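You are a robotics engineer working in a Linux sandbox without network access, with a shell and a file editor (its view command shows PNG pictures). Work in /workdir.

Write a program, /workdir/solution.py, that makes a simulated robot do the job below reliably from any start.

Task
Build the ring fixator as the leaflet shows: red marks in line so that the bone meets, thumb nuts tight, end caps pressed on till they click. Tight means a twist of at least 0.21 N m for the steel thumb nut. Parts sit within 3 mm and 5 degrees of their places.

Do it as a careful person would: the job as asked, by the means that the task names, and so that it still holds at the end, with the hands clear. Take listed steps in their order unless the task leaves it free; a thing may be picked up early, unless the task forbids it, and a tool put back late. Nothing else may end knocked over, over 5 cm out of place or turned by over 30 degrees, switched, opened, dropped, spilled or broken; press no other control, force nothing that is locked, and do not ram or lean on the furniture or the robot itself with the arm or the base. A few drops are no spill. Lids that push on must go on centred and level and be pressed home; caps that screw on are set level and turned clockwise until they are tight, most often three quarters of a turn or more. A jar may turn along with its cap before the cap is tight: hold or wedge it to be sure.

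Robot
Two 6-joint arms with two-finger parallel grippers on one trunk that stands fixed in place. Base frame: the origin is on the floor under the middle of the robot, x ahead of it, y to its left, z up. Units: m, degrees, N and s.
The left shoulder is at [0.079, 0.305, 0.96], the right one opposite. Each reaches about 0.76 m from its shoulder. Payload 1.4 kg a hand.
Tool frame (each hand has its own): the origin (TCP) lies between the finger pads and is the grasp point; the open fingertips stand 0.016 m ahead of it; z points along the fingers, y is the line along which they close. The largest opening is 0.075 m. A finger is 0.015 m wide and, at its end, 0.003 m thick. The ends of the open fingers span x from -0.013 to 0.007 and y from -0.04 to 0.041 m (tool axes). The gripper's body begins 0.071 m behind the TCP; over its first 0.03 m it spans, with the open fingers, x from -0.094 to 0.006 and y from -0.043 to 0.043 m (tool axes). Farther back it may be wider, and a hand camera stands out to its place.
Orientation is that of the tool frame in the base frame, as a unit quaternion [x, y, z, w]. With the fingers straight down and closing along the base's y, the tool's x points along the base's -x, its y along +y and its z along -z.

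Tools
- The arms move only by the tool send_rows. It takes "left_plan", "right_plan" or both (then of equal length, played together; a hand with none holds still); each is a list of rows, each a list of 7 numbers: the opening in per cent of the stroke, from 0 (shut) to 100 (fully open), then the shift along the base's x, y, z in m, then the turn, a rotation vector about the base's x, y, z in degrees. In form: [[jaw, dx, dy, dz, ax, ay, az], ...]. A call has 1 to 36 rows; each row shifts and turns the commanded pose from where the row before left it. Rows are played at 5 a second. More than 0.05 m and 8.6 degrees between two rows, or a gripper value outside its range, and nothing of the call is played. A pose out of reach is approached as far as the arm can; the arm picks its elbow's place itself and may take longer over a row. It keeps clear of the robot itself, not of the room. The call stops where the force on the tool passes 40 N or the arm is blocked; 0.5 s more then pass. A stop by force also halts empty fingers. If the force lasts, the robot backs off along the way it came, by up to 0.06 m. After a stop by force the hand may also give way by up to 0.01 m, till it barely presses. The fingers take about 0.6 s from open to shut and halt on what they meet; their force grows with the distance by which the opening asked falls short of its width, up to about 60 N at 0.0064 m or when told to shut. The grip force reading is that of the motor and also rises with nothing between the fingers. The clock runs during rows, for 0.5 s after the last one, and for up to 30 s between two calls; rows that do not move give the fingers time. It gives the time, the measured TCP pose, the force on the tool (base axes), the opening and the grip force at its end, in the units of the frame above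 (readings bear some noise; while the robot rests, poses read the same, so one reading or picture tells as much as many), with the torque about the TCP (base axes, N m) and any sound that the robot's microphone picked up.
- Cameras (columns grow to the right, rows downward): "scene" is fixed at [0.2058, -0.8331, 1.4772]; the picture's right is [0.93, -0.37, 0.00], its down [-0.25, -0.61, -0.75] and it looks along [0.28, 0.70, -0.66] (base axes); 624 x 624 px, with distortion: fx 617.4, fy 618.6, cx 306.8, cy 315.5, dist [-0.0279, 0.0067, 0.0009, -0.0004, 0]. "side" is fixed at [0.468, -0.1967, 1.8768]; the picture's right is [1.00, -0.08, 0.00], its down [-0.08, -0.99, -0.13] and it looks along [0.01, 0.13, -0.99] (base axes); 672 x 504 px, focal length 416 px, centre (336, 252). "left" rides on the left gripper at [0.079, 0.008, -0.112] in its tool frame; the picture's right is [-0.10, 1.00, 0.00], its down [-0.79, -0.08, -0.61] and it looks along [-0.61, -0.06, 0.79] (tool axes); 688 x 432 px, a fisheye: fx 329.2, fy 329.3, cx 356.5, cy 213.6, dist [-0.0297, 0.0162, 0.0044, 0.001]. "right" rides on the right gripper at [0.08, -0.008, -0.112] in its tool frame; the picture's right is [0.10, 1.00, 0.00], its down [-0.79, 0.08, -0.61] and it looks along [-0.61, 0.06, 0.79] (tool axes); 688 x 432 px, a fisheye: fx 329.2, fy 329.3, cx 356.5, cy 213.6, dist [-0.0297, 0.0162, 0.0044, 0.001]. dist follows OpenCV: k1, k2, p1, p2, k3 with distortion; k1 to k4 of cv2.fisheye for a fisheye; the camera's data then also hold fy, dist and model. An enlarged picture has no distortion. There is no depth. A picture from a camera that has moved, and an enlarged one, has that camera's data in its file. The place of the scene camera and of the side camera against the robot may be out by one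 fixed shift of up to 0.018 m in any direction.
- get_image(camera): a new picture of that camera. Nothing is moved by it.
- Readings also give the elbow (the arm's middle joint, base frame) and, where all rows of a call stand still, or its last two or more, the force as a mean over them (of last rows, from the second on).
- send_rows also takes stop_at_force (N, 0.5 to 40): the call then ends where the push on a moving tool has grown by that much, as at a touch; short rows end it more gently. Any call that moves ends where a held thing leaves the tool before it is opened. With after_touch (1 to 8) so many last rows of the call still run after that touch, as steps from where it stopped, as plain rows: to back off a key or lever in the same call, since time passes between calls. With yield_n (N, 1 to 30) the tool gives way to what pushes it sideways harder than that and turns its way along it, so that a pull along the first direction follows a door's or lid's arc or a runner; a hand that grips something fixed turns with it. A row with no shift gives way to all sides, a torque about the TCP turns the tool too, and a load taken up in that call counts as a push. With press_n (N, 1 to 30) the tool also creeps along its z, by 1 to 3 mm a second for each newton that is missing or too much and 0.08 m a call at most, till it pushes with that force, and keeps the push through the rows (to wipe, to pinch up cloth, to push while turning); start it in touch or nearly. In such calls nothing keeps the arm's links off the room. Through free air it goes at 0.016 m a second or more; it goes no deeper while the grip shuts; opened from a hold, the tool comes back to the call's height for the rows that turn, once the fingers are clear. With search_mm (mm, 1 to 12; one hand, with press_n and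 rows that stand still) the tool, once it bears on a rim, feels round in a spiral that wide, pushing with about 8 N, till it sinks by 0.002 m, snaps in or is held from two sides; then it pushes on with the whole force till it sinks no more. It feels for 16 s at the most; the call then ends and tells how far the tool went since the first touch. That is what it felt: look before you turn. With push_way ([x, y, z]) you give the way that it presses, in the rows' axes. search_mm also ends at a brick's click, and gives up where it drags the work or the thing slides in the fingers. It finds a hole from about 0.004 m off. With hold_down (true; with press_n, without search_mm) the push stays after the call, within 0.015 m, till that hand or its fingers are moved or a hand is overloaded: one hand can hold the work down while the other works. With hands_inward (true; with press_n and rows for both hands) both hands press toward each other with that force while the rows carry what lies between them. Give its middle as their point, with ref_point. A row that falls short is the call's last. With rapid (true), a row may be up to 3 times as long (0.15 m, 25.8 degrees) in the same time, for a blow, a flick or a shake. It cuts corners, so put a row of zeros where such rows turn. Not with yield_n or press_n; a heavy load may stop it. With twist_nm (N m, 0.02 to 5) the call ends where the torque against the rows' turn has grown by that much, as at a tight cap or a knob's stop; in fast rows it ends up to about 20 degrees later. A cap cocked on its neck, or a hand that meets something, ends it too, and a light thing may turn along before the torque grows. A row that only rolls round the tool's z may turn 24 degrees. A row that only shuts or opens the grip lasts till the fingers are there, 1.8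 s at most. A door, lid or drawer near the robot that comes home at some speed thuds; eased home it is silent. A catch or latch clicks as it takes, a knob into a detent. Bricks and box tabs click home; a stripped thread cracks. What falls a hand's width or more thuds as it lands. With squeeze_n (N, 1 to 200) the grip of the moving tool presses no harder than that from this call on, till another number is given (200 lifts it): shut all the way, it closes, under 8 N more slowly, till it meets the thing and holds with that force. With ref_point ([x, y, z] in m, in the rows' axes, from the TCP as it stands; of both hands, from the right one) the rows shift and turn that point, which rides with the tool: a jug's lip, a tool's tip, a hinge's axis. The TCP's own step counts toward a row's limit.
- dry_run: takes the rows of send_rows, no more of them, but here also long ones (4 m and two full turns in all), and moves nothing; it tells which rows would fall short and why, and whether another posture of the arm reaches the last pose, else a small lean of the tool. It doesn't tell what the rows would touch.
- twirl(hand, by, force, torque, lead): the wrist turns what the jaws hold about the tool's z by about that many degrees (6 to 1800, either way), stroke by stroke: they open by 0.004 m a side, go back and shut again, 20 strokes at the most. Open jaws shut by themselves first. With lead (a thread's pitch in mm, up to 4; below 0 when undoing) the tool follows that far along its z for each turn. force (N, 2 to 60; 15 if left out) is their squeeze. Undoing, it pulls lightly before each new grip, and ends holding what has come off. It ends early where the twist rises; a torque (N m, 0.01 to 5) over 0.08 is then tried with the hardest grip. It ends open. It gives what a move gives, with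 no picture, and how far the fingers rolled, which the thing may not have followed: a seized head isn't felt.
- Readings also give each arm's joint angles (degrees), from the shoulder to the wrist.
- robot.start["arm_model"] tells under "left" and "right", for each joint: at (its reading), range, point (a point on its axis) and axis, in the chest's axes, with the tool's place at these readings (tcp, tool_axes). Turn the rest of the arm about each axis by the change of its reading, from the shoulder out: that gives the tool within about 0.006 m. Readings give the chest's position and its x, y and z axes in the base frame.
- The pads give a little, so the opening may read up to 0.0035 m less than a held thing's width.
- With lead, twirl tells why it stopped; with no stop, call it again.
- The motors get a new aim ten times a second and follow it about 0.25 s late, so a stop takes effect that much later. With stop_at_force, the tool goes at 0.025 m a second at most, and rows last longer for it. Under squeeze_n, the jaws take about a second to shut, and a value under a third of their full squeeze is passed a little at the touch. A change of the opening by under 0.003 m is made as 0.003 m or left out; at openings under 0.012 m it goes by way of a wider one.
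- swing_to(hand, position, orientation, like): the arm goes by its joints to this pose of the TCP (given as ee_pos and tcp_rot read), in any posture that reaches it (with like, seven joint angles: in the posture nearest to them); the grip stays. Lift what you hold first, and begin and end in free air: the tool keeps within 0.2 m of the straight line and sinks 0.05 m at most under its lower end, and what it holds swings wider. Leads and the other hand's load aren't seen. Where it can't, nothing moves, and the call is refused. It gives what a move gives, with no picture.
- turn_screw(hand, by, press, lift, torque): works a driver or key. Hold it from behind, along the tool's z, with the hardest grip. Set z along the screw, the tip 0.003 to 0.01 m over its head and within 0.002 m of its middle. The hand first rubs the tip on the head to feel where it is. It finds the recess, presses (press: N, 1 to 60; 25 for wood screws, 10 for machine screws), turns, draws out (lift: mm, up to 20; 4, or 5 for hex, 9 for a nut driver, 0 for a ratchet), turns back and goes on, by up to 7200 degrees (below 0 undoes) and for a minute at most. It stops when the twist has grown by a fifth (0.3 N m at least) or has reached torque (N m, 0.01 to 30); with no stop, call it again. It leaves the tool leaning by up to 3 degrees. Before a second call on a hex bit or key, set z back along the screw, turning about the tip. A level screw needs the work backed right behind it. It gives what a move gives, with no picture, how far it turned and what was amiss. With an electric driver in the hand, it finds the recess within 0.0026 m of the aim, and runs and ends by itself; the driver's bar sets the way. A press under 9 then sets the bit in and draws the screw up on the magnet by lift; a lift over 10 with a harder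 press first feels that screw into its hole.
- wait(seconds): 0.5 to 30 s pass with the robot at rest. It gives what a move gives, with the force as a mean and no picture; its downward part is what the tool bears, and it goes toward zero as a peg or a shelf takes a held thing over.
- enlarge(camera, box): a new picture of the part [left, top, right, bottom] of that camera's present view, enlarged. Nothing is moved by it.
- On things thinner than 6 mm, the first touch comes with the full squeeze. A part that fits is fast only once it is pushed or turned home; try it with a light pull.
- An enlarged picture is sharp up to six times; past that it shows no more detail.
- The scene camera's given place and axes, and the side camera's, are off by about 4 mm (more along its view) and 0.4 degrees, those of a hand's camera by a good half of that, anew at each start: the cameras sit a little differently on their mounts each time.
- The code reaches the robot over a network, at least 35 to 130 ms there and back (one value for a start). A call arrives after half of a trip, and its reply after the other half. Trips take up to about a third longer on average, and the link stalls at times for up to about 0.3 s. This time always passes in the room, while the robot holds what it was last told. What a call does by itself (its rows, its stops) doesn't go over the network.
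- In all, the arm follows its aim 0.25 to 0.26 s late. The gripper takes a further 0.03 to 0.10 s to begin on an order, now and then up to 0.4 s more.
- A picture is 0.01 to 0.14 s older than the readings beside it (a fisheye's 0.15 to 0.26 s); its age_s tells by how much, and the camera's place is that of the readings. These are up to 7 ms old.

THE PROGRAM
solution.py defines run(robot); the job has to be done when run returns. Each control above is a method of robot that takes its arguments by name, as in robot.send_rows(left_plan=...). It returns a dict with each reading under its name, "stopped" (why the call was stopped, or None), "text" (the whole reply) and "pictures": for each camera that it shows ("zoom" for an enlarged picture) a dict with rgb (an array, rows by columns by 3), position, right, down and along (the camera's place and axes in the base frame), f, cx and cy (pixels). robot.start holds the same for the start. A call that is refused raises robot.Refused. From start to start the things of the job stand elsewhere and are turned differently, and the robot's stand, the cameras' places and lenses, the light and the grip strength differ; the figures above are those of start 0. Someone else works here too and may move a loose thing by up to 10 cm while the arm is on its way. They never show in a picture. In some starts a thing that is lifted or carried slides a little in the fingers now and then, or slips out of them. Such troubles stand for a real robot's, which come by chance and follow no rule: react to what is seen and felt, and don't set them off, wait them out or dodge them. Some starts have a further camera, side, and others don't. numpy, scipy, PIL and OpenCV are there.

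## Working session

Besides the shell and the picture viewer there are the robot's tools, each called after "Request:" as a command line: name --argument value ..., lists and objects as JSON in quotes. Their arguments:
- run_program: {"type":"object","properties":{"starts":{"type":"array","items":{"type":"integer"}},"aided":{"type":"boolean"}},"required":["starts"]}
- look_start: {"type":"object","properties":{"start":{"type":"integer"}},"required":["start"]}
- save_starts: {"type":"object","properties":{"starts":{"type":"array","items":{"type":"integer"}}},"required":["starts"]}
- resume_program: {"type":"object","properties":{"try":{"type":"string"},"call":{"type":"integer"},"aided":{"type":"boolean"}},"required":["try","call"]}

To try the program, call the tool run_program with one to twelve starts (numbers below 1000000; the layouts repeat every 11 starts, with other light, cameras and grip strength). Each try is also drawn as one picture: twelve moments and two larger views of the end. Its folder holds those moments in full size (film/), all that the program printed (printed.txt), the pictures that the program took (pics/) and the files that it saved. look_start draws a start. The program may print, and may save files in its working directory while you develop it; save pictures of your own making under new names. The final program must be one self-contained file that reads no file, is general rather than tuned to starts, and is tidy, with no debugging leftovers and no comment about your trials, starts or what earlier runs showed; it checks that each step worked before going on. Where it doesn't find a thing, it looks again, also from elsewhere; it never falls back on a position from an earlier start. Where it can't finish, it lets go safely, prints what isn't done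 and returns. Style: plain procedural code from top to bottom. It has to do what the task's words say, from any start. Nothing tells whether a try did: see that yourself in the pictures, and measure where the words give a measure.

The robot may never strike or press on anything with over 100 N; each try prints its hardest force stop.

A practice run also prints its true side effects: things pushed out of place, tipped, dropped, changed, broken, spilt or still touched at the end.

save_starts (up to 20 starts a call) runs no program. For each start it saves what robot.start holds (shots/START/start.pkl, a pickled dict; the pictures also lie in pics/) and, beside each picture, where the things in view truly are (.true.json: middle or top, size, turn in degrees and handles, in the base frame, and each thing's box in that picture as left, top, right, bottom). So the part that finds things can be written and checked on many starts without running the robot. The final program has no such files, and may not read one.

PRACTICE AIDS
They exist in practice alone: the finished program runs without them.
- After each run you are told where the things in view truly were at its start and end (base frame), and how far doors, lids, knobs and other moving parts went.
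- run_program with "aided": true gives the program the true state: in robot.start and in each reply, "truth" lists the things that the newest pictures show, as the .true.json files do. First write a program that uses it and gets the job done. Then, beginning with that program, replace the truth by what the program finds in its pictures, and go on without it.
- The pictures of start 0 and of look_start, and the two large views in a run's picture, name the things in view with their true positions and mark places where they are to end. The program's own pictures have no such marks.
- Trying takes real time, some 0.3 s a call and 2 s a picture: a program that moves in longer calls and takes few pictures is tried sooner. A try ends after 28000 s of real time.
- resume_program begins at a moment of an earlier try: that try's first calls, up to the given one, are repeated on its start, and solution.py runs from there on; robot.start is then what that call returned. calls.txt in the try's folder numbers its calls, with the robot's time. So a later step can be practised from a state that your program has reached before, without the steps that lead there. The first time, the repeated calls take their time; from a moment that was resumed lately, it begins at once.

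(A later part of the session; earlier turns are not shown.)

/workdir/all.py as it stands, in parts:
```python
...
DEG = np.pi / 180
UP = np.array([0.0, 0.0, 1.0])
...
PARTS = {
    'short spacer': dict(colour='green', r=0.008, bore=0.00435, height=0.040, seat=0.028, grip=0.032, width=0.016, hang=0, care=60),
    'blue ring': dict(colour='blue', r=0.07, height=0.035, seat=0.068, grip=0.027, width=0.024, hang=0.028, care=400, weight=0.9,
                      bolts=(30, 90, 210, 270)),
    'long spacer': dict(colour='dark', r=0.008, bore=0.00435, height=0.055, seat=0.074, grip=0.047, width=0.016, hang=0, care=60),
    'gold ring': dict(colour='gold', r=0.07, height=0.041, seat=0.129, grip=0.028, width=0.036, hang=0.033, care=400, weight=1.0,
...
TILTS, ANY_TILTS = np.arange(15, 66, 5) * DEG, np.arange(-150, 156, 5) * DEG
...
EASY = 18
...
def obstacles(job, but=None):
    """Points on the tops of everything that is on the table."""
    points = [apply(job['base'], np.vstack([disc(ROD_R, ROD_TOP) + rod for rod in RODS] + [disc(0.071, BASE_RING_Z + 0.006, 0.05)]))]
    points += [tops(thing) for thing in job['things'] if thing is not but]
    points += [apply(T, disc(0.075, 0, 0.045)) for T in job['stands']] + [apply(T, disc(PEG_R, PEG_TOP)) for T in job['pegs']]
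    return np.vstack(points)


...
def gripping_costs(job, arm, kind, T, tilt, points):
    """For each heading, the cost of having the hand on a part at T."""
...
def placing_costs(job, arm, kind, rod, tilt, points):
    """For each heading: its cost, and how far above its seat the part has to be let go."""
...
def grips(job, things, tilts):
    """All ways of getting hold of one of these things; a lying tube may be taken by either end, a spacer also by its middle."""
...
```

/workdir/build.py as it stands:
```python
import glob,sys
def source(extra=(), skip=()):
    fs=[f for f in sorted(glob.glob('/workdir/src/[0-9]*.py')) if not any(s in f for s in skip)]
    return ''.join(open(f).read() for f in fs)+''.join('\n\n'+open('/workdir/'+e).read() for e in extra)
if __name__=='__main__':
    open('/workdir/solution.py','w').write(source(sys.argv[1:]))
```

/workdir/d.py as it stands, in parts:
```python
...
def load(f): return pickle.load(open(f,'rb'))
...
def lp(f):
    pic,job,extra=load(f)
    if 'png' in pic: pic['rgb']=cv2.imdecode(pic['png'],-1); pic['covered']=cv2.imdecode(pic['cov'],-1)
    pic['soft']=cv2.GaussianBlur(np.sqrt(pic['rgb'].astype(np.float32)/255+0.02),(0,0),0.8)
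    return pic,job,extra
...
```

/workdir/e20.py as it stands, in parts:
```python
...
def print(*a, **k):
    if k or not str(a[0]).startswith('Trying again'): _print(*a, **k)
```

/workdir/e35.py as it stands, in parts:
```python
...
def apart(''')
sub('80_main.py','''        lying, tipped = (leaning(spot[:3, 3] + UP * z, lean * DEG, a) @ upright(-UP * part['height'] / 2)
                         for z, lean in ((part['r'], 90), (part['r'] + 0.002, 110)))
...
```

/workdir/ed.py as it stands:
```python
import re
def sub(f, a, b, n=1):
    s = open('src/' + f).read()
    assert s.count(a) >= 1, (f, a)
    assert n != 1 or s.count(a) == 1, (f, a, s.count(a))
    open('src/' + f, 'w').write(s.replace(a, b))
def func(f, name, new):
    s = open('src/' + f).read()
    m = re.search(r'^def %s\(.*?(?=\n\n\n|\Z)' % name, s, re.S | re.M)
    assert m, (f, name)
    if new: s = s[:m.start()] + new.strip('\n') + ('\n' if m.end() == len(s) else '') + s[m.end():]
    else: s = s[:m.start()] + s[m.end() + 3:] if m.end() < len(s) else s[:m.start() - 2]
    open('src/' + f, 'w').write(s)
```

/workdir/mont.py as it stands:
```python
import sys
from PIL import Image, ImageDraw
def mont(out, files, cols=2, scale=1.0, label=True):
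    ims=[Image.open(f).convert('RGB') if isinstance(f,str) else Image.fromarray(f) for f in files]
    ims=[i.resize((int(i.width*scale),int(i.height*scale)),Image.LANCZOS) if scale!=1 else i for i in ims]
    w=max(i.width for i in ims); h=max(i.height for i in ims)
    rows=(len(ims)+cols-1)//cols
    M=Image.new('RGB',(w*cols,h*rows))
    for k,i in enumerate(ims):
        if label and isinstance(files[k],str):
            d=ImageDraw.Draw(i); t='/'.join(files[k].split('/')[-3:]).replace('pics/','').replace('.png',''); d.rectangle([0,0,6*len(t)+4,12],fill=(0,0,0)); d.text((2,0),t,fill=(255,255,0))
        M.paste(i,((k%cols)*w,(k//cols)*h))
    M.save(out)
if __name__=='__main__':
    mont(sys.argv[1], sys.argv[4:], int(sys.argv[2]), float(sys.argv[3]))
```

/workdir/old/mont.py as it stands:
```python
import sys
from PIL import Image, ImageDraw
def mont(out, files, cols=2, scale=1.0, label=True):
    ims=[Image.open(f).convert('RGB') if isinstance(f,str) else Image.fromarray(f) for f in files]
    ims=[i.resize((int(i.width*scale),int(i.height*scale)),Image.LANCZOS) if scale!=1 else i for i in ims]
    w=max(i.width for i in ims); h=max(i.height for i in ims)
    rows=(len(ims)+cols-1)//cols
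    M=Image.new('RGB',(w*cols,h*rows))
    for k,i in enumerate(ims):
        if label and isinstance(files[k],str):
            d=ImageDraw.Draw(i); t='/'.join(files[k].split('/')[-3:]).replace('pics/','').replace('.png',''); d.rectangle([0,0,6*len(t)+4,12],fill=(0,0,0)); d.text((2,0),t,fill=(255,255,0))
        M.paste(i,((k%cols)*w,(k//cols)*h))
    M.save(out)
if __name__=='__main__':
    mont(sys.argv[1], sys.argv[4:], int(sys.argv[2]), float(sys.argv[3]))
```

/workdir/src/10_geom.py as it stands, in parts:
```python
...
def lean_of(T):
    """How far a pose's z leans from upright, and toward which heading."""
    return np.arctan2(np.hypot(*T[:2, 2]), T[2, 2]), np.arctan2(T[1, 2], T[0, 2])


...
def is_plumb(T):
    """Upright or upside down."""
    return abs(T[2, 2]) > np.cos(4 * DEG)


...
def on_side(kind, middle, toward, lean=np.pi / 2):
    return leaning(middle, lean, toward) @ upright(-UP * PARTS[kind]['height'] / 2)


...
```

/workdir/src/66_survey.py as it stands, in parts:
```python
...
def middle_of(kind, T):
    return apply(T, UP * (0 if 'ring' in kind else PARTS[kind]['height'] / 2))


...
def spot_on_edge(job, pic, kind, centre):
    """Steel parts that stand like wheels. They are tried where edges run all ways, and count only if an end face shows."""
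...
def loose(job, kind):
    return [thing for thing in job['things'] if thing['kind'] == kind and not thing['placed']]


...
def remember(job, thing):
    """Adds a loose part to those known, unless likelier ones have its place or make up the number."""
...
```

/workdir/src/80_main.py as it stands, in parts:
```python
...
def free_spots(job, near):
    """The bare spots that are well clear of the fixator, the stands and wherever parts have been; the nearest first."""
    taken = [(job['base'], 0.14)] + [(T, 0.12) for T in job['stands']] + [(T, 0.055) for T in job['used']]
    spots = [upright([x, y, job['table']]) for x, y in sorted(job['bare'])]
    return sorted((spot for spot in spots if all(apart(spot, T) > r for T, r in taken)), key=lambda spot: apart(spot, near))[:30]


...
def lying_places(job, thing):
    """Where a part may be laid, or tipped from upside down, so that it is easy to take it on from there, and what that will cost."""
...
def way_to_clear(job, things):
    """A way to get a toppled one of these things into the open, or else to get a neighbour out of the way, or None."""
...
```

```bash
cd /workdir && cat src/80_main*; cat t79.py
```

```text
# ---------------------------------------------------------------- setting parts aside

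def free_spots(job, near):
    """The bare spots that are well clear of the fixator, the stands and wherever parts have been; the nearest first."""
    taken = [(job['base'], 0.14)] + [(T, 0.12) for T in job['stands']] + [(T, 0.055) for T in job['used']]
    spots = [upright([x, y, job['table']]) for x, y in sorted(job['bare'])]
    return sorted((spot for spot in spots if all(apart(spot, T) > r for T, r in taken)), key=lambda spot: apart(spot, near))[:30]


def standing_places(job, thing):
    """Where a part may be stood: a ring on an empty stand, any other on the table."""
    if 'ring' not in thing['kind']:
        return free_spots(job, thing['pose'])
    rings = [other['pose'] for other in job['things'] if 'ring' in other['kind'] and other is not thing and not other['placed']]
    empty = [T for T in job['stands'] if all(apart(T, ring) > 0.14 for ring in rings)]
    return [T @ upright([0, 0, 0], a * DEG) for T in empty for a in (0, -30, 30, -60, 60, -90, 90, 180)]


def lying_places(job, thing):
    """Where a part may be laid, or tipped from upside down, so that it is easy to take it on from there, and what that will cost."""
    kind, part, points, places = thing['kind'], PARTS[thing['kind']], obstacles(job, thing), []
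    for spot, a in itertools.product(free_spots(job, thing['pose']), np.arange(12) * np.pi / 6):
        lying, tipped = (on_side(kind, spot[:3, 3] + UP * (part['r'] + z), a, lean * DEG) for z, lean in ((0, 90), (0.002, 100)))
        cost = min(gripping_costs(job, arm, kind, lying, 60 * DEG, points).min() for arm in job['arms'].values())
        places.append((tipped if is_plumb(thing['pose']) else lying, cost))
    return sorted(places, key=lambda place: place[1])[:12]


def set_down(job, arm, goal, heading):
    """Puts the held part down at goal."""
    thing, T = arm['load'], held_at(arm, goal, heading)
    job['site'] = T
    travel(job, arm, shifted(T, UP * (0.02 + PARTS[thing['kind']]['hang'])) @ inv(arm['held']))
    with contextlib.suppress(Unseen):
        check_hold(job, arm)
    settle(job, arm, shifted(T, UP * 0.004) @ inv(arm['held']), 0.001, 0.002, 2)
    slide_down(job, arm, T, 0.004)
    thing['pose'] = pose(T[:3, :3], (tool(arm) @ arm['held'])[:3, 3])
    job['used'].append(thing['pose'])
    let_go(job, arm, PARTS[thing['kind']]['width'] + GAPE)


def put_aside(job, arm):
    """Stands the held part on a free spot; a ring, or a part that cannot be stood as it is held, goes back to where it was."""
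    thing = arm['load']
    tilt, points = np.arctan2(-arm['held'][0, 2], -arm['held'][2, 2]), obstacles(job, thing)
    for T in ([] if 'ring' in thing['kind'] else free_spots(job, thing['pose'])) + [thing['pose']]:
        costs = gripping_costs(job, arm, thing['kind'], T, tilt, points)
        if costs.min() < 10:
            break
    set_down(job, arm, T, HEADINGS[costs.argmin()])


def way_to_stand(job, things, rod):
    """The easiest way to stand one of these things where a hand can take it on to its place, or None."""
    others = dict(job, things=[thing for thing in job['things'] if thing is not things[0]])
    ways = [(T, way_to_rod(others, [dict(things[0], pose=T)], rod)) for T in standing_places(job, things[0])]
    return way_to_spot(job, things, [(T, way['cost']) for T, way in ways if way is not None])


def way_to_clear(job, things):
    """A way to get a toppled one of these things into the open, or else to get a neighbour out of the way, or None."""
    def gap(other):
        return min(apart(other['pose'], thing['pose']) for thing in things)

    others = [thing for thing in job['things'] if not thing['placed'] and 'ring' not in thing['kind'] and gap(thing) < 0.14]
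    for thing in sorted(others, key=gap):
        if not is_upright(thing['pose']):
            way = way_to_spot(job, [thing], lying_places(job, thing))
        else:
            way = gap(thing) > 0 and way_to_spot(job, [thing], [(T, 0) for T in standing_places(job, thing)], TILTS)
        if way:
            return way
    return None


def empty_hands(job):
    """Leaves a held part on its rod if it is there, else puts it aside; opens hands that are shut."""
    for arm, _ in itertools.product(job['arms'].values(), range(3)):
        try:
            if arm['load'] is not None:
                T = tool(arm) @ arm['held']
                if apart(T, job['base']) > 0.07 or T[2, 3] > job['table'] + ROD_TOP - 0.004:
                    put_aside(job, arm)
            if arm['jaw'] == 0:
                let_go(job, arm, arm['opening'] + GAPE)
        except Mishap as mishap:
            print('While freeing the hands, %s.' % mishap)


# ---------------------------------------------------------------- the job

def find_way(job, kind, rod):
    """A way to bring a part of this kind to its place; where there is no easy one, parts are first moved about on the table."""
    unsearched = list(FRONT_STRIP)
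    if not loose(job, kind):
        survey(job, job['base'][:3, 3])
    for _ in range(8 if loose(job, kind) else 0):
        way = way_to_rod(job, loose(job, kind), rod)
        if way is not None and (way['cost'] <= EASY or rod is None):
            return way
        move = way_to_stand(job, loose(job, kind), rod)
        if way is not None and (move is None or move['cost'] > min(way['cost'], 1.5 * EASY)):
            return way
        move = move or way_to_clear(job, loose(job, kind))
        if move is None and not unsearched:
            break
        if move is None:
            while unsearched:
                look_over(job, np.r_[unsearched.pop(), job['table'] + 0.02], 0, 62)
        else:
            pick_up(job, move)
            set_down(job, move['arm'], move['goal'], move['place'])
    raise Unfinished('no %s is to be found that can be brought to its place' % kind)


def recover(job, mishap):
    """Notes what has failed, and frees the hands; gives the place of the hand at the time."""
    print('Trying again: %s.' % mishap)
    job['failed'].append(tool(job['busy']))
    empty_hands(job)
    return job['failed'][-1]


def bring(job, kind, rod):
    """Gets a part of this kind on the rod; gives the way it came and how far over its seat it is."""
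    for _ in range(12):
        way, hand = None, job['base']
        try:
            way = find_way(job, kind, rod)
            pick_up(job, way)
            put_on(job, way, rod)
        except Mishap as mishap:
            hand = recover(job, mishap)
        z = inspect(job, way['arm'], kind, rod, way['place']) if way is not None and apart(hand, job['base']) < 0.12 else None
        if z is not None:
            return way, z
        look_again(job, job['site'])
    raise Unfinished('no %s could be put on' % kind)


def press_home(job, thing, rod):
    """Takes hold of a part that is on its rod but not home, and pushes it down."""
    part, points, best = PARTS[thing['kind']], obstacles(job, thing), (np.inf,)
    for arm, tilt in itertools.product(job['arms'].values(), TILTS):
        costs, drops = placing_costs(job, arm, thing['kind'], rod, tilt, points)
        costs = costs + 0.15 * abs(tilt / DEG - 35) + 1000 * drops
        if costs.min() < best[0]:
            best = costs.min(), arm, tilt, HEADINGS[costs.argmin()], drops[costs.argmin()]
    if best[0] == np.inf:
        raise Unfinished('the %s is stuck out of reach' % thing['kind'])
    _, arm, tilt, heading, drop = best
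    grasp(job, dict(arm=arm, thing=thing, pick=heading, tilt=tilt, lower=0), EASE + 0.002)
    mouth = upright(np.r_[thing['pose'][:2, 3], job['table'] + ROD_TOP], yaw_of(thing['pose']))
    slide_down(job, arm, mouth, ROD_TOP - part['seat'] - drop - part.get('rest', 0))
    if thing['kind'] == 'end cap':
        thing['fast'] = press_cap(job, arm, mouth)
    let_go(job, arm, part['width'] + EASE)


def install(job, kind, rod):
    """Brings a part to its seat, makes it fast if it is a nut or cap, and sees that it is so."""
    way, z = bring(job, kind, rod)
    thing = way['thing']
    for _ in range(8):
        if z is None:
            break
        if z < 0.002 and thing['fast']:
            thing.update(placed=True, rod=rod, pose=seat_of(job, kind, rod))
            return
        thing['pose'] = shifted(seat_of(job, kind, rod), UP * z)
        try:
            if kind == 'thumb nut' and z < PARTS[kind]['rest'] + 0.003:
                tighten(job, thing, rod)
            else:
                press_home(job, thing, rod)
        except Mishap as mishap:
            recover(job, mishap)
        z = inspect(job, way['arm'], kind, rod, way['place'])
    raise Unfinished('the %s does not go home' % kind)


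def build(job, steps):
    for arm in job['arms'].values():
        calibrate(job, arm)
    survey(job, tool(job['arms']['right'])[:3, 3])
    while steps:
        install(job, *steps[0])
        steps.pop(0)


def run(robot):
    job = new_job(robot)
    steps = [(kind, rod) for kind in PARTS for rod in ([None] if 'ring' in kind else range(3))]
    try:
        build(job, steps)
        print('The fixator is built.')
    except (Unfinished, Mishap, robot.Refused) as trouble:
        print('Stopped: %s. Not done: %s.' % (trouble, ', '.join(kind for kind, _ in steps)))
        empty_hands(job)
    for arm in job['arms'].values():
        try:
            park(job, arm)
        except Mishap as mishap:
            print('While clearing the hands, %s.' % mishap)
from d import *
n,job0=load('runs/034_start97/ck_thumb_nut0.pkl') if os.path.exists('runs/034_start97/ck_thumb_nut0.pkl') else (0,None)
def wt(w): return 'None' if not w else '%s lean %.0f tilt %.0f pick %.0f place %.0f cost %.1f goal %s lean %.0f' % (w['arm']['hand'], lean_of(w['start'])[0] / DEG, w['tilt'] / DEG, w['pick'] / DEG, w['place'] / DEG, w['cost'], w['goal'][:3, 3].round(3), lean_of(w['goal'])[0] / DEG)
rng=np.random.default_rng(0)
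for s in (95,98,100,101):
  for kind,ck in (('collar','collar0'),('thumb nut','thumb_nut0'),('end cap','end_cap0')):
    for mode in ('lying','lying','down')[:2+(kind!='collar')]:
        n,job=load('runs/034_start%d/ck_%s.pkl'%(s,ck)); L=loose(job,kind); t=L[int(rng.integers(3))]; part=PARTS[kind]
        t['pose']=on_side(kind,t['pose'][:3,3]+UP*part['r']+polar(0.01,rng.random()*6.28),rng.random()*6.28) if mode=='lying' else upside_down(kind,t['pose'])
        out=[]; t0=time.time()
        for k in range(4):
            w=way_to_rod(job,[t],0)
            if w is not None and w['cost']<=EASY: out.append('rod(%d,%.0f)'%(w['tilt']/DEG,w['cost'])); break
            m=way_to_stand(job,[t],0); nm='stand'
            if m is None: m=way_to_clear(job,[t]); nm='clear'
            if m is None: out.append('NONE' if w is None else 'hard rod %.0f'%w['cost']); break
            out.append('%s(%s%d,%.0f)'%(nm,'' if m['thing'] is t else 'other ',m['tilt']/DEG,m['cost']))
            G=m['goal']; m['thing']['pose']=G if is_upright(G) else on_side(kind,middle_of(kind,G),lean_of(G)[1]); job['used'].append(G)
        print(s,kind,mode,' '.join(out),'%.0fs'%(time.time()-t0))
```

```bash
cd /workdir && python3 - <<'E'
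from ed import *
func('80_main.py','lying_places','''def lying_places(job, thing, rod):
    """Where a part may be laid, or tipped from upside down, so that it is easy to take it on from there, and what that will cost."""
    kind, part, points, places = thing['kind'], PARTS[thing['kind']], obstacles(job, thing), []
    onward = [(arm, min(placing_costs(job, arm, kind, rod, 60 * DEG, points)[0].min(), 3 * EASY)) for arm in job['arms'].values()]
    for spot, a in itertools.product(free_spots(job, thing['pose']), np.arange(12) * np.pi / 6):
        lying, tipped = (on_side(kind, spot[:3, 3] + UP * (part['r'] + z), a, lean * DEG) for z, lean in ((0, 90), (0.002, 100)))
        cost = min(gripping_costs(job, arm, kind, lying, 60 * DEG, points).min() + rest for arm, rest in onward)
        places.append((tipped if is_plumb(thing['pose']) else lying, cost))
    return sorted(places, key=lambda place: place[1])[:12]
''')
sub('80_main.py','def way_to_clear(job, things):','def way_to_clear(job, things, rod):')
sub('80_main.py','lying_places(job, thing))','lying_places(job, thing, rod))')
sub('80_main.py','way_to_clear(job, loose(job, kind))','way_to_clear(job, loose(job, kind), rod)')
E
cat d.py | head -40; sed -i 's/way_to_clear(job,\[t\])/way_to_clear(job,[t],0)/' t79.py; timeout 560 python3 t79.py 2>&1 | tail -40
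```

```text
import build as B_,pickle,json,glob,time,os
exec(compile(B_.source(),'all.py','exec')); open('/workdir/all.py','w').write(B_.source())
from mont import mont
from PIL import Image
np.set_printoptions(precision=4, suppress=True, linewidth=200)
def load(f): return pickle.load(open(f,'rb'))
class Fake: pass
KIND={'short spacer':'short spacer','long spacer':'long spacer','blue fixator ring':'blue ring','gold fixator ring':'gold ring','steel collar':'collar','steel thumb nut':'thumb nut','end cap':'end cap'}
def truth_things(tr):
    out=[]; base=None
    for t in tr:
        c=np.array(t['centre'])
        if t['name']=='fixator base': base=upright([c[0],c[1],t['foot_top_z'][0]],(t['yaw']+90)*DEG); continue
        if t['name'] not in KIND: continue
        k=KIND[t['name']]; z=t['foot_top_z'][0]+PARTS[k]['hang']
        out.append(dict(kind=k,pose=upright([c[0],c[1],z],(t['yaw']+90)*DEG),placed=False,rod=None))
    for k in ('thumb nut','end cap'):
        L=[t for t in out if t['kind']==k]; C=[t for t in out if t['kind']=='collar']
        if len(L)==2 and len(C)==3: out.append(dict(kind=k,pose=shifted(L[1]['pose'],C[2]['pose'][:3,3]-C[1]['pose'][:3,3]),placed=False,rod=None))
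    return base,out
def truth_job(s):
    r=Fake(); r.start=load('shots/%d/start.pkl'%s); job=new_job(r); best=[]
    for f in glob.glob('shots/%d/pics/*.true.json'%s):
        t=json.load(open(f))['things']
        if len(t)>len(best): best=t
    job['base'],job['things']=truth_things(best); job['table']=0.74
    job['stands']=[t['pose'].copy() for t in job['things'] if 'ring' in t['kind']]
    return job
def lp(f):
    pic,job,extra=load(f)
    if 'png' in pic: pic['rgb']=cv2.imdecode(pic['png'],-1); pic['covered']=cv2.imdecode(pic['cov'],-1)
    pic['soft']=cv2.GaussianBlur(np.sqrt(pic['rgb'].astype(np.float32)/255+0.02),(0,0),0.8)
    return pic,job,extra
def draw(pic,T,edges,im=None,col=(255,0,255),k=1):
    im=cv2.resize(pic['rgb'],None,fx=k,fy=k,interpolation=cv2.INTER_CUBIC) if im is None else im
    X,uv,n=image_edges(pic,inv(pic['pose'])@T,edges)
    for u,v in uv: cv2.circle(im,(int(round(((u+.5)*k-.5)*16)),int(round(((v+.5)*k-.5)*16))),14,col,-1,cv2.LINE_AA,4)
    return im
def outline(pic,im=None):
    im=pic['rgb'].copy() if im is None else im
95 collar lying clear(125,-4) rod(55,-2) 5s
95 collar lying clear(125,-4) rod(55,-2) 5s
95 thumb nut lying clear(125,-4) rod(55,-2) 5s
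95 thumb nut lying clear(125,-4) rod(55,-2) 4s
95 thumb nut down clear(145,1) rod(55,-2) 4s
95 end cap lying clear(125,-4) rod(59,-2) 5s
95 end cap lying clear(other 35,-2) clear(other 35,-2) NONE 10s
95 end cap down clear(145,-4) rod(55,-2) 4s
98 collar lying clear(-40,15) rod(55,-2) 5s
98 collar lying clear(125,-4) rod(55,-2) 5s
98 thumb nut lying clear(-55,-2) rod(65,-0) 5s
98 thumb nut lying clear(-55,-2) rod(65,-0) 4s
98 thumb nut down clear(150,-3) rod(55,-2) 4s
98 end cap lying clear(-55,-3) rod(59,-0) 5s
98 end cap lying clear(-55,-3) rod(59,-0) 5s
98 end cap down clear(145,-4) rod(55,-2) 5s
100 collar lying rod(65,-0) 0s
100 collar lying clear(125,-3) rod(55,-2) 6s
100 thumb nut lying clear(-100,4) rod(55,-2) 5s
100 thumb nut lying stand(-35,27) rod(35,-2) 3s
100 thumb nut down clear(145,-3) rod(55,-2) 5s
100 end cap lying clear(-115,-3) rod(59,-1) 5s
100 end cap lying clear(-119,-3) rod(59,-1) 5s
100 end cap down clear(140,-3) rod(55,-2) 5s
101 collar lying clear(125,-4) rod(59,-1) 6s
101 collar lying clear(125,-4) rod(59,-1) 5s
101 thumb nut lying clear(140,9) rod(55,-2) 4s
101 thumb nut lying clear(125,-4) rod(59,-1) 4s
101 thumb nut down clear(145,1) rod(55,-2) 4s
101 end cap lying clear(-45,-2) rod(59,-1) 5s
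101 end cap lying clear(-45,-2) rod(59,-1) 5s
101 end cap down clear(145,-4) rod(55,-2) 5s
```

```bash
cd /workdir && cat > t80.py <<'E'
from d import *
rng=np.random.default_rng(1)
# how often can a toppled small part not be gripped at all (neighbours removed)?
for s in range(95,105):
    if not os.path.exists('runs/034_start%d/ck_end_cap0.pkl'%s): continue
    n,job=load('runs/034_start%d/ck_end_cap0.pkl'%s); L=loose(job,'end cap')
    job['things']=[t for t in job['things'] if t['placed']]
    bad=[]
    for t in L:
        for a in np.arange(12)*15:
            u=dict(t,pose=on_side('end cap',t['pose'][:3,3]+UP*0.007,a*DEG))
            g=list(grips(job,[u],ANY_TILTS))
            if not g: bad.append((t['pose'][:2,3].round(2).tolist(),int(a)))
    print(s,job['base'][:2,3].round(2),[t['pose'][:2,3].round(2).tolist() for t in L],[T[:2,3].round(2).tolist() for T in job['stands']],len(bad),bad[:8])
E
timeout 560 python3 t80.py 2>&1 | tail -20
```

```text
95 [ 0.48 -0.06] [[0.51, -0.51], [0.62, -0.49], [0.56, -0.5]] [[0.53, 0.14], [0.46, -0.26]] 6 [([0.62, -0.49], 45), ([0.62, -0.49], 60), ([0.62, -0.49], 75), ([0.62, -0.49], 90), ([0.56, -0.5], 60), ([0.56, -0.5], 75)]
96 [0.54 0.09] [[0.48, -0.36], [0.54, -0.38], [0.43, -0.34]] [[0.56, 0.3], [0.6, -0.1]] 0 []
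98 [0.54 0.2 ] [[0.48, -0.25], [0.54, -0.25], [0.59, -0.24]] [[0.45, 0.39], [0.53, 0.01]] 0 []
99 [ 0.53 -0.1 ] [[0.47, -0.54], [0.58, -0.56], [0.53, -0.55]] [[0.55, 0.1], [0.49, -0.29]] 4 [([0.58, -0.56], 45), ([0.58, -0.56], 60), ([0.58, -0.56], 75), ([0.53, -0.55], 60)]
100 [0.44 0.21] [[0.3, -0.24], [0.36, -0.24], [0.41, -0.24]] [[0.46, 0.41], [0.57, -0.0]] 0 []
101 [ 0.57 -0.06] [[0.5, -0.51], [0.61, -0.51], [0.55, -0.51]] [[0.61, 0.15], [0.48, -0.28]] 6 [([0.61, -0.51], 45), ([0.61, -0.51], 60), ([0.61, -0.51], 75), ([0.61, -0.51], 90), ([0.55, -0.51], 60), ([0.55, -0.51], 75)]
102 [ 0.53 -0.  ] [[0.47, -0.48], [0.52, -0.48], [0.58, -0.47]] [[0.59, 0.2], [0.57, -0.23]] 2 [([0.58, -0.47], 60), ([0.58, -0.47], 75)]
103 [0.55 0.  ] [[0.48, -0.46], [0.54, -0.46], [0.43, -0.47]] [[0.67, 0.21], [0.67, -0.21]] 0 []
104 [ 0.54 -0.02] [[0.48, -0.47], [0.54, -0.47], [0.43, -0.47]] [[0.54, 0.19], [0.49, -0.22]] 0 []
```

```bash
cd /workdir && cat dbg.py; cat e20.py; ls runs/034_start97 | head -60; tail -30 runs/034_start97/trace.txt; cat t78.py
```

```text
import pickle, time, copy, traceback, sys, os
from PIL import Image
np.set_printoptions(precision=4, suppress=True, linewidth=200)
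DBG = dict(n=0, log=[], clock=0, fits=[], job=None, depth=0, save='all')
class Spy:
    def __init__(s, robot): s._r = robot; s.start = robot.start; s.Refused = robot.Refused
    def __getattr__(s, name):
        f = getattr(s._r, name)
        def call(**kw):
            r = f(**kw); DBG['n'] += 1; DBG['clock'] = r.get('clock', DBG['clock'])
            DBG['log'].append((DBG['n'], name, kw, {k: v for k, v in r.items() if k not in ('pictures',)}))
            if 'truth' in r: DBG['truth'] = r['truth']
            if r.get('stopped'): say('STOPPED: %s' % r['stopped'])
            for l in r.get('text', '').split('\n'):
                if l.split(':')[0] not in r and l.strip() and 'joints allow' not in l and name not in ('get_image', 'enlarge'): say('TEXT ' + l[:200])
            for k in r:
                if 'sound' in k or 'heard' in k or 'reach' in k: say('%s: %s' % (k.upper(), r[k]))
            return r
        return call
TRACE = open('trace.txt', 'w')
def say(*a): print('[%d %.0fs]' % (DBG['n'], DBG['clock']), *a, file=TRACE, flush=True)
def slim(job):
    j = {k: v for k, v in job.items() if k != 'robot'}; j = copy.deepcopy(j)
    for a in j['arms'].values(): a['lens'] = dict(a['lens'], rgb=np.zeros((432, 688, 0), np.uint8))
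    return j
def keep(pic, tag, job=None, **extra):
    ok, jpg = cv2.imencode('.png', pic['rgb'], [cv2.IMWRITE_PNG_COMPRESSION, 3])
    pickle.dump((dict({k: v for k, v in pic.items() if k not in ('soft', 'field', 'rgb', 'covered')}, png=jpg, cov=cv2.imencode('.png', pic['covered'])[1]), slim(job) if job else None, extra), open('p_%s.pkl' % tag, 'wb'))
def checkpoint(job, tag):
    pickle.dump((DBG['n'], slim(job)), open('ck_%s.pkl' % tag, 'wb')); say('checkpoint', tag)
def save_log(): pickle.dump(DBG['log'], open('log.pkl', 'wb'))
def restore(robot, f):
    n, job = pickle.load(open(f, 'rb')); job['robot'] = Spy(robot); DBG['n'] = n; DBG['job'] = job
    for a in job['arms'].values(): a['lens'] = dict(a['lens'], rgb=np.zeros((432, 688, 3), np.uint8))
    return job
def mm(v): return (np.asarray(v) * 1000).round(1)
def pp(T): x = untwist(T); return '%s mm %s deg' % (mm(x[:3]), (x[3:] / DEG).round(1))
def st(arm): return 'F %s Tq %s op %.1f' % (arm['force'], arm['torque'], arm['opening'] * 1000)
def hook(name, before=None, after=None):
    f = globals()[name]
    def g(*a, **k):
        state = before(*a, **k) if before else None
        try: r = f(*a, **k)
        except (Mishap, Unfinished) as e:
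            if not getattr(e, 'told', 0): say('!! %s in %s: %s' % (type(e).__name__, name, e)); e.told = 1
            if after and name in ('locate', 'check_hold'): after(None, state, *a, **k)
            raise
        if after: after(r, state, *a, **k)
        return r
    globals()[name] = g
def fresh(*a, **k): DBG['fits'] = []
def shot(tag, fits=None, **extra):
    fits = DBG['fits'] if fits is None else fits
    if not fits: return 0
    pic, T, edges, share = max(fits, key=lambda f: f[3])
    X, uv, n = image_edges(pic, inv(pic['pose']) @ T, edges)
    keep(pic, '%04d_%s' % (DBG['n'], tag), DBG['job'], T=T, uv=uv, share=share, **extra)
    return round(float(share), 2)
hook('fit', after=lambda r, s, pics, T, edges, *a, **k: DBG['fits'].append((pics[0], r[0], edges, r[1])))
hook('new_job', after=lambda r, s, robot: DBG.update(job=r))
hook('learn_errors', after=lambda r, s, job, arm, sightings, known: arm.update(sightings=sightings))
def cal_after(r, s, job, arm):
    rows = np.array([untwist(inv(true_pose(dict(arm, slack=sl), read)) @ job['base'] @ inv(C) @ inv(mount(arm))) for read, sl, C in arm['sightings']])
    x = arm['errors']; DBG['fits'] = []
    say('calibrated', arm['hand'], len(rows), 'rms', (rows.std(0) * ([1000] * 3 + [57.3] * 3)).round(2), 'off', (x[:6] / DEG).round(1), 'base', job['base'][:3, 3], round(yaw_of(job['base']) / DEG, 2))
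hook('calibrate', after=cal_after)
hook('spot', after=lambda r, s, job, pic, c, half: (fresh(), keep(pic, '%04d_spot' % DBG['n'], job, centre=c), say('spot', c, [(t['kind'], round(float(t['share']), 2)) for t in r])))
hook('survey', after=lambda r, s, job, near: say('surveyed', all_known(job), [(t['kind'], t['pose'][:3, 3].round(3).tolist()) for t in job['things'] if not t['placed']]))
hook('locate', lambda job, arm, thing, m: (fresh(), thing['pose'])[1],
     lambda r, s, job, arm, thing, m: say(' locate', shot('locate', kind=thing['kind']), mm(thing['pose'][:3, 3] - s[:3, 3]), 'colour %.2f' % (colour_share(DBG['fits'][-1][0], thing['kind'], DBG['fits'][-1][1]) if DBG['fits'] else -1)))
hook('check_hold', lambda job, arm: (fresh(), arm['held'])[1], lambda r, s, job, arm: say(' hold', shot('hold'), pp(inv(s) @ arm['held']), 'op', mm(arm['opening'])))
def frame_after(r, s, job, pic):
    say(' frame', shot('frame', DBG['fits'][:2]), None if r is None else mm(apply(r, UP * ROD_TOP) - apply(job['base'], UP * ROD_TOP))); fresh()
hook('sight_frame', fresh, frame_after)
hook('height_on_rod', None, lambda r, s, job, arm, kind, rod: say(' height', shot('height', DBG['fits'][-1:]), None if r is None else mm(r), 'colour %.2f' % colour_share(DBG['fits'][-1][0], kind, DBG['fits'][-1][1])))
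hook('pick_up', lambda job, w: say('pick', w['thing']['kind'], w['arm']['hand'], w['thing']['pose'][:3, 3], 'tilt/pick/place/drop/cost', np.round([w['tilt'] / DEG, w['pick'] / DEG, w.get('place', 0) / DEG, w.get('drop', 0) * 1000, w.get('cost', 0)])),
     lambda r, s, job, w: say(' picked', st(w['arm'])))
hook('settle', after=lambda r, s, job, arm, T, *a: r or say(' unsettled', mm(T[:3, 3] - tool(arm)[:3, 3]), (arm['trim'] / DEG).round(2)))
hook('line_up', after=lambda r, s, job, way, rod: say(' lined up', pp(inv(r) @ tool(way['arm']) @ way['arm']['held'])))
hook('find_hole', lambda *a: DBG['n'], lambda r, s, job, arm, mouth: say(' hole', r, 'rubs', DBG['n'] - s - 1, mm(depth_on(arm, mouth))))
hook('slide_down', after=lambda r, s, job, arm, mouth, depth: say(' slid', mm(depth_on(arm, mouth)), 'of', mm(depth), st(arm)))
hook('press_cap', lambda *a: DBG['n'], lambda r, s, job, arm, mouth: say(' cap', r, 'force', 2 + 3 * (DBG['n'] - s - 1), mm(depth_on(arm, mouth)), st(arm)))
hook('widest_swing', after=lambda r, s, *a: say(' swing', r[0]['hand'], np.round(np.array(r[1:]) / DEG)))
def swing_after(r, s, job, arm, p, tilt, first, last, push=0, rest=0):
    if push: DBG.setdefault('tw', []).append(float(arm['torque'][2]))
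    elif DBG.get('tw'): say('  twists', DBG.pop('tw'))
hook('swing', after=swing_after)
hook('tighten', after=lambda r, s, *a: say('  last twists', DBG.pop('tw', None)))
for name in ('press_home', 'set_down', 'put_aside', 'look_again', 'empty_hands', 'recover'): hook(name, lambda *a, name=name: say('>>', name))
def way_text(w): return 'None' if not w else '%s %s lean %.0f tilt %.0f pick %.0f place %.0f drop %.0f cost %.1f goal %s lean %.0f' % (w['thing']['kind'], w['arm']['hand'], lean_of(w['start'])[0] / DEG, w['tilt'] / DEG, w['pick'] / DEG, w['place'] / DEG, w['drop'] * 1000, w['cost'], w['goal'][:3, 3].round(3), lean_of(w['goal'])[0] / DEG)
for name in ('way_to_stand', 'way_to_clear'): hook(name, None, lambda r, s, *a, name=name: say('>>', name, way_text(r)))
hook('play'); hook('grasp'); hook('put_on'); hook('bring'); hook('find_way')
hook('install', lambda job, kind, rod: (checkpoint(job, '%s%s' % (kind.replace(' ', '_'), '' if rod is None else rod)), save_log()))
main = run
def run(robot):
    pickle.dump(robot.start, open('start.pkl', 'wb'))
    try: main(Spy(robot))
    except Exception: traceback.print_exc(file=TRACE); traceback.print_exc()
    print('calls', DBG['n'], 'clock', DBG['clock']); TRACE.flush()
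    save_log()
def go_on(robot, ck):
    job = restore(robot, ck)
    steps = [(kind, rod) for kind in PARTS for rod in ([None] if 'ring' in kind else range(3))][sum(t['placed'] for t in job['things']):]
    return job, steps
RNG = np.random.default_rng(); LEFT = {'short spacer': 3, 'long spacer': 3, 'blue ring': 1, 'gold ring': 1, 'collar': 1, 'end cap': 3}
_pick, _line = pick_up, line_up
def pick_up(job, way):
    _pick(job, way); kind = way['thing']['kind']
    if LEFT.get(kind, 0) > 0 and is_upright(way['start']) and RNG.random() < 0.6: LEFT[kind] -= 1; DBG['slip'] = way['arm']['hand'] + '_plan'
def line_up(job, way, rod):
    mouth = _line(job, way, rod); e = polar(RNG.uniform(0.001, 0.0022), RNG.random() * 6.28)
    say(' error put in', mm(e)); return shifted(mouth, e)
class Slipper:
    def __init__(s, r): s._r = r; s.start = r.start; s.Refused = r.Refused
    def __getattr__(s, name): return getattr(s._r, name)
    def send_rows(s, **kw):
        key = DBG.get('slip')
        if key not in kw or len(kw[key]) < 11: return s._r.send_rows(**kw)
        DBG['slip'] = None; k = int(RNG.integers(3, 10)); rows = kw[key]
        say('SLIP at row', k)
        r = s._r.send_rows(**{key: rows[:k - 2] + [[100] + r[1:] for r in rows[k - 2:k + 1]] + [[100] + [0] * 6] * 3 + [[0] * 7] * 8})
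        return dict(r, stopped='slip put in')
def main(robot):
    job = new_job(Slipper(robot))
    steps = [(kind, rod) for kind in PARTS for rod in ([None] if 'ring' in kind else [0] if kind == 'thumb nut' else range(3))]
    try: build(job, steps); print('built')
    except Unfinished as e: print('Stopped', e, steps[0]); empty_hands(job)
    for arm in job['arms'].values(): park(job, arm)
_print = print
def print(*a, **k):
    if k or not str(a[0]).startswith('Trying again'): _print(*a, **k)
calls.txt
ck_blue_ring.pkl
ck_collar0.pkl
ck_collar1.pkl
ck_collar2.pkl
ck_gold_ring.pkl
ck_long_spacer0.pkl
ck_long_spacer1.pkl
ck_long_spacer2.pkl
ck_short_spacer0.pkl
ck_short_spacer1.pkl
ck_short_spacer2.pkl
film
film.png
log.pkl
p_0050_spot.pkl
p_0052_spot.pkl
p_0054_spot.pkl
p_0056_spot.pkl
p_0059_spot.pkl
p_0061_spot.pkl
p_0063_spot.pkl
p_0065_spot.pkl
p_0067_locate.pkl
p_0071_locate.pkl
p_0075_hold.pkl
p_0078_hold.pkl
p_0079_frame.pkl
p_0096_frame.pkl
p_0096_height.pkl
p_0098_locate.pkl
p_0102_locate.pkl
p_0109_spot.pkl
p_0111_spot.pkl
p_0113_locate.pkl
p_0117_locate.pkl
p_0121_hold.pkl
p_0124_hold.pkl
p_0125_frame.pkl
p_0140_frame.pkl
p_0140_height.pkl
p_0142_locate.pkl
p_0146_locate.pkl
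p_0150_hold.pkl
p_0153_hold.pkl
p_0154_frame.pkl
p_0170_frame.pkl
p_0170_height.pkl
p_0172_locate.pkl
p_0177_locate.pkl
p_0181_hold.pkl
p_0185_hold.pkl
p_0186_frame.pkl
p_0188_hold.pkl
p_0189_frame.pkl
p_0205_frame.pkl
p_0205_height.pkl
p_0207_locate.pkl
p_0212_locate.pkl
p_0216_hold.pkl
[596 1096s] spot [ 0.32   -0.5645  0.7593] []
[599 1106s] spot [ 0.26   -0.3045  0.7593] []
[602 1118s] spot [ 0.3    -0.0645  0.7593] []
[605 1129s] spot [0.3    0.0555 0.7593] []
[608 1142s] spot [0.26   0.2955 0.7593] []
[611 1153s] spot [0.32   0.5555 0.7593] []
[613 1156s] spot [0.52   0.5755 0.7593] []
[615 1160s] spot [0.52   0.5755 0.7593] []
[617 1164s] spot [0.6    0.3955 0.7593] []
[619 1167s] spot [0.74   0.3155 0.7593] []
[621 1171s] spot [0.6    0.1955 0.7593] []
[623 1174s] spot [0.72   0.0955 0.7593] []
[626 1186s] spot [ 0.72   -0.1045  0.7593] []
[628 1191s] spot [ 0.6    -0.2045  0.7593] []
[630 1195s] spot [ 0.42   -0.2045  0.7593] []
[632 1199s] spot [ 0.3    -0.0645  0.7593] []
[635 1211s] spot [0.3    0.0555 0.7593] []
[637 1216s] spot [0.42   0.1955 0.7593] []
[640 1229s] spot [0.26   0.2955 0.7593] []
[643 1240s] spot [0.42   0.3955 0.7593] []
[645 1244s] spot [0.32   0.5555 0.7593] []
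[647 1252s] spot [ 0.26   -0.3045  0.7593] []
[650 1264s] spot [ 0.42   -0.4045  0.7593] [('end cap', 0.94), ('end cap', 0.93), ('thumb nut', 0.79)]
[652 1268s] spot [ 0.6    -0.4045  0.7593] [('end cap', 0.98), ('end cap', 0.96), ('end cap', 0.93), ('thumb nut', 0.86), ('thumb nut', 0.83), ('thumb nut', 0.74)]
[654 1272s] spot [ 0.74   -0.3245  0.7593] []
[656 1277s] spot [ 0.52   -0.5845  0.7593] [('end cap', 0.95), ('end cap', 0.94), ('end cap', 0.92), ('thumb nut', 0.78), ('thumb nut', 0.74)]
[658 1282s] spot [ 0.32   -0.5645  0.7593] []
[658 1282s] surveyed False [('thumb nut', [0.619, -0.421, 0.747]), ('end cap', [0.515, -0.485, 0.747]), ('thumb nut', [0.509, -0.436, 0.747]), ('thumb nut', [0.564, -0.429, 0.747]), ('end cap', [0.624, -0.474, 0.747]), ('end cap', [0.57, -0.479, 0.747])]
[658 1282s] !! Unfinished in find_way: no collar is to be found that can be brought to its place
[658 1282s] >> empty_hands
from d import *
import sys
kind='collar'; part=PARTS[kind]; P=np.array([0.5325,-0.4035,0.7565]); ims=[]; E=part_edges(kind)
for f in sorted(glob.glob('runs/034_start97/p_*_spot.pkl')):
    if int(f.split('p_')[1][:4])<400: continue
    pic,job,ex=lp(f); centre=ex['centre']
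    if np.abs(centre-P)[:2].max()>0.16: continue
    T0=leaning(P,np.pi/2,77*DEG)@upright(-UP*0.0045)
    if in_full_view(pic,E,T0)<0.99: continue
    for t in spot(job,pic,centre,0.16): remember(job,t)
    rest=dict(pic,covered=pic['covered'].copy())
    cover(rest,[b for t in job['things'] for b in blocks_of(t['kind'],t['pose'])])
    cell=0.001
    X,view,seen=face_view(rest,upright(np.r_[centre[:2],job['table']+0.7*TRAY_T+part['r']]),0.16,cell)
    field=edge_field(view,0.02)*cv2.erode(np.uint8(seen),np.ones((5,5)))[...,None]
    b=cv2.GaussianBlur(np.dstack([field,np.linalg.norm(field,axis=2)]),(0,0),0.7*part['r']/cell)
    sc=b[...,2]-np.linalg.norm(b[...,:2],axis=2)
    pk=best_places(sc,0.03,30); d=[np.hypot(*(X[p]-P)[:2]) for p in pk]; k=int(np.argmin(d))
    t=time.time(); out=[]
    for p in pk[:8]:
        r=[match(pic,kind,[leaning(X[p],np.pi/2,a)@upright(-UP*part['height']/2)],int(sys.argv[1]),0.004) for a in np.arange(12)*np.pi/12]
        T,s=max(r,key=lambda x:x[1]*(in_full_view(pic,E,x[0])>0.99)); s*=in_full_view(pic,E,T)>0.99
        out.append('%.2f%s'%(s,'*' if np.hypot(*(middle_of(kind,T)-P)[:2])<0.007 and abs(np.sin(lean_of(T)[1]-77*DEG))<0.2 else ' '))
        if s>0.69 and '*' not in out[-1]:
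            u,v=project(pic,middle_of(kind,T)).astype(int); im=draw(pic,T,E,k=3); im=np.pad(im,((120,120),(120,120),(0,0)))[3*v:3*v+240,3*u:3*u+240].copy()
            cv2.putText(im,'%s %.2f l%d z%d'%(f[-13:-9],s,lean_of(T)[0]/DEG,1000*(middle_of(kind,T)[2]-job['table'])),(2,14),0,0.5,(255,255,0),1); ims.append(im)
    0 and print(f[-13:-9],'rank',k,'score %.2f dist %.1f'%(sc[pk[k]],d[k]*1000),' '.join(out),'%.1fs'%(time.time()-t))
grid(ims,6)
```

```bash
cd /workdir && cat > t81.py <<'E'
from d import *
P=np.array([0.5325,-0.4035,0.7565])
for f in sorted(glob.glob('runs/034_start97/p_*_spot.pkl')):
    if int(f.split('p_')[1][:4])<400: continue
    pic,job,ex=lp(f); centre=ex['centre']
    if np.abs(centre-P)[:2].max()>0.2 and int(f.split('p_')[1][:4])%5: continue
    t0=time.time()
    found=spot(job,pic,centre,0.16)
    for t in found: remember(job,t)
    t1=time.time()
    out=[]
    for kind in ('collar','thumb nut'):
        out+=[(t['kind'][:3],round(float(t['share']),2),int(1000*np.hypot(*(middle_of(kind,t['pose'])-P)[:2])),int(lean_of(t['pose'])[0]/DEG),int(lean_of(t['pose'])[1]/DEG)) for t in spot_on_edge(job,pic,kind,centre)]
    print(f[-13:-9],centre[:2].round(2),[(t['kind'][:3],int(lean_of(t['pose'])[0]/DEG)) for t in found],out[:4],len(out),'%.0f+%.0fs'%(t1-t0,time.time()-t1),flush=True)
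E
timeout 570 python3 t81.py 2>&1 | tail -40
```

```text
0415 [ 0.6 -0.4] [('end', 0), ('end', 0), ('end', 0), ('thu', 0), ('col', 0), ('thu', 0), ('thu', 0)] [] 0 3+14s
0417 [ 0.6 -0.2] [] [] 0 2+16s
0419 [ 0.42 -0.2 ] [] [] 0 2+10s
0430 [0.42 0.4 ] [] [] 0 2+6s
0439 [ 0.42 -0.2 ] [] [] 0 2+15s
0441 [ 0.6 -0.2] [('col', 0)] [] 0 2+17s
0443 [ 0.6 -0.4] [('end', 0), ('end', 0), ('end', 0), ('col', 0), ('thu', 0), ('thu', 0), ('thu', 0)] [('col', 0.71, 3, 90, 76)] 1 3+10s
0445 [ 0.42 -0.4 ] [('end', 0), ('thu', 0)] [] 0 2+8s
0460 [0.32 0.56] [] [] 0 1+10s
0473 [ 0.52 -0.58] [('end', 0), ('end', 0), ('end', 0)] [] 0 3+5s
0475 [ 0.32 -0.56] [] [] 0 1+7s
0479 [ 0.42 -0.4 ] [('end', 0), ('end', 0), ('thu', 0)] [] 0 2+11s
0481 [ 0.6 -0.4] [('end', 0), ('end', 0), ('end', 0), ('col', 0), ('thu', 0), ('thu', 0)] [('col', 0.59, 2, 90, 75)] 1 2+11s
0485 [ 0.6 -0.2] [] [('col', 0.58, 324, 94, 135)] 1 2+13s
0490 [0.72 0.1 ] [] [] 0 2+17s
0501 [ 0.42 -0.2 ] [] [] 0 2+8s
0507 [ 0.52 -0.58] [('end', 0), ('end', 0), ('end', 0), ('thu', 0), ('thu', 0)] [] 0 3+5s
0520 [0.32 0.56] [] [] 0 1+8s
0555 [0.42 0.4 ] [] [] 0 2+12s
0560 [ 0.6 -0.2] [] [] 0 2+12s
0562 [ 0.42 -0.2 ] [] [] 0 2+11s
0564 [ 0.42 -0.4 ] [('end', 0), ('thu', 0)] [] 0 2+12s
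0566 [ 0.6 -0.4] [('end', 0), ('end', 0), ('end', 0), ('thu', 0), ('thu', 0), ('thu', 0)] [] 0 2+11s
0568 [ 0.6 -0.4] [('end', 0), ('end', 0), ('end', 0), ('thu', 0), ('thu', 0), ('thu', 0)] [('col', 0.7, 3, 90, 76)] 1 2+8s
0570 [ 0.42 -0.4 ] [('end', 0)] [] 0 2+6s
0572 [ 0.42 -0.2 ] [] [] 0 2+11s
0574 [ 0.6 -0.2] [] [] 0 2+13s
0585 [0.74 0.32] [] [] 0 1+2s
0590 [ 0.72 -0.1 ] [] [] 0 3+13s
0594 [ 0.52 -0.58] [('end', 0), ('end', 0), ('end', 0)] [] 0 2+3s
0605 [0.3  0.06] [] [] 0 1+12s
0615 [0.52 0.58] [] [] 0 1+5s
0628 [ 0.6 -0.2] [] [] 0 2+12s
0630 [ 0.42 -0.2 ] [] [] 0 2+7s
0635 [0.3  0.06] [] [] 0 2+0s
0640 [0.26 0.3 ] [] [] 0 1+0s
0645 [0.32 0.56] [] [] 0 1+6s
0650 [ 0.42 -0.4 ] [('end', 0), ('end', 0), ('thu', 0)] [] 0 2+7s
0652 [ 0.6 -0.4] [('end', 0), ('end', 0), ('end', 0), ('thu', 0), ('thu', 0), ('thu', 0)] [('col', 0.57, 2, 91, 75), ('col', 0.58, 2, 86, 77)] 2 3+13s
0656 [ 0.52 -0.58] [('end', 0), ('end', 0), ('end', 0), ('thu', 0), ('thu', 0)] [] 0 3+5s
```

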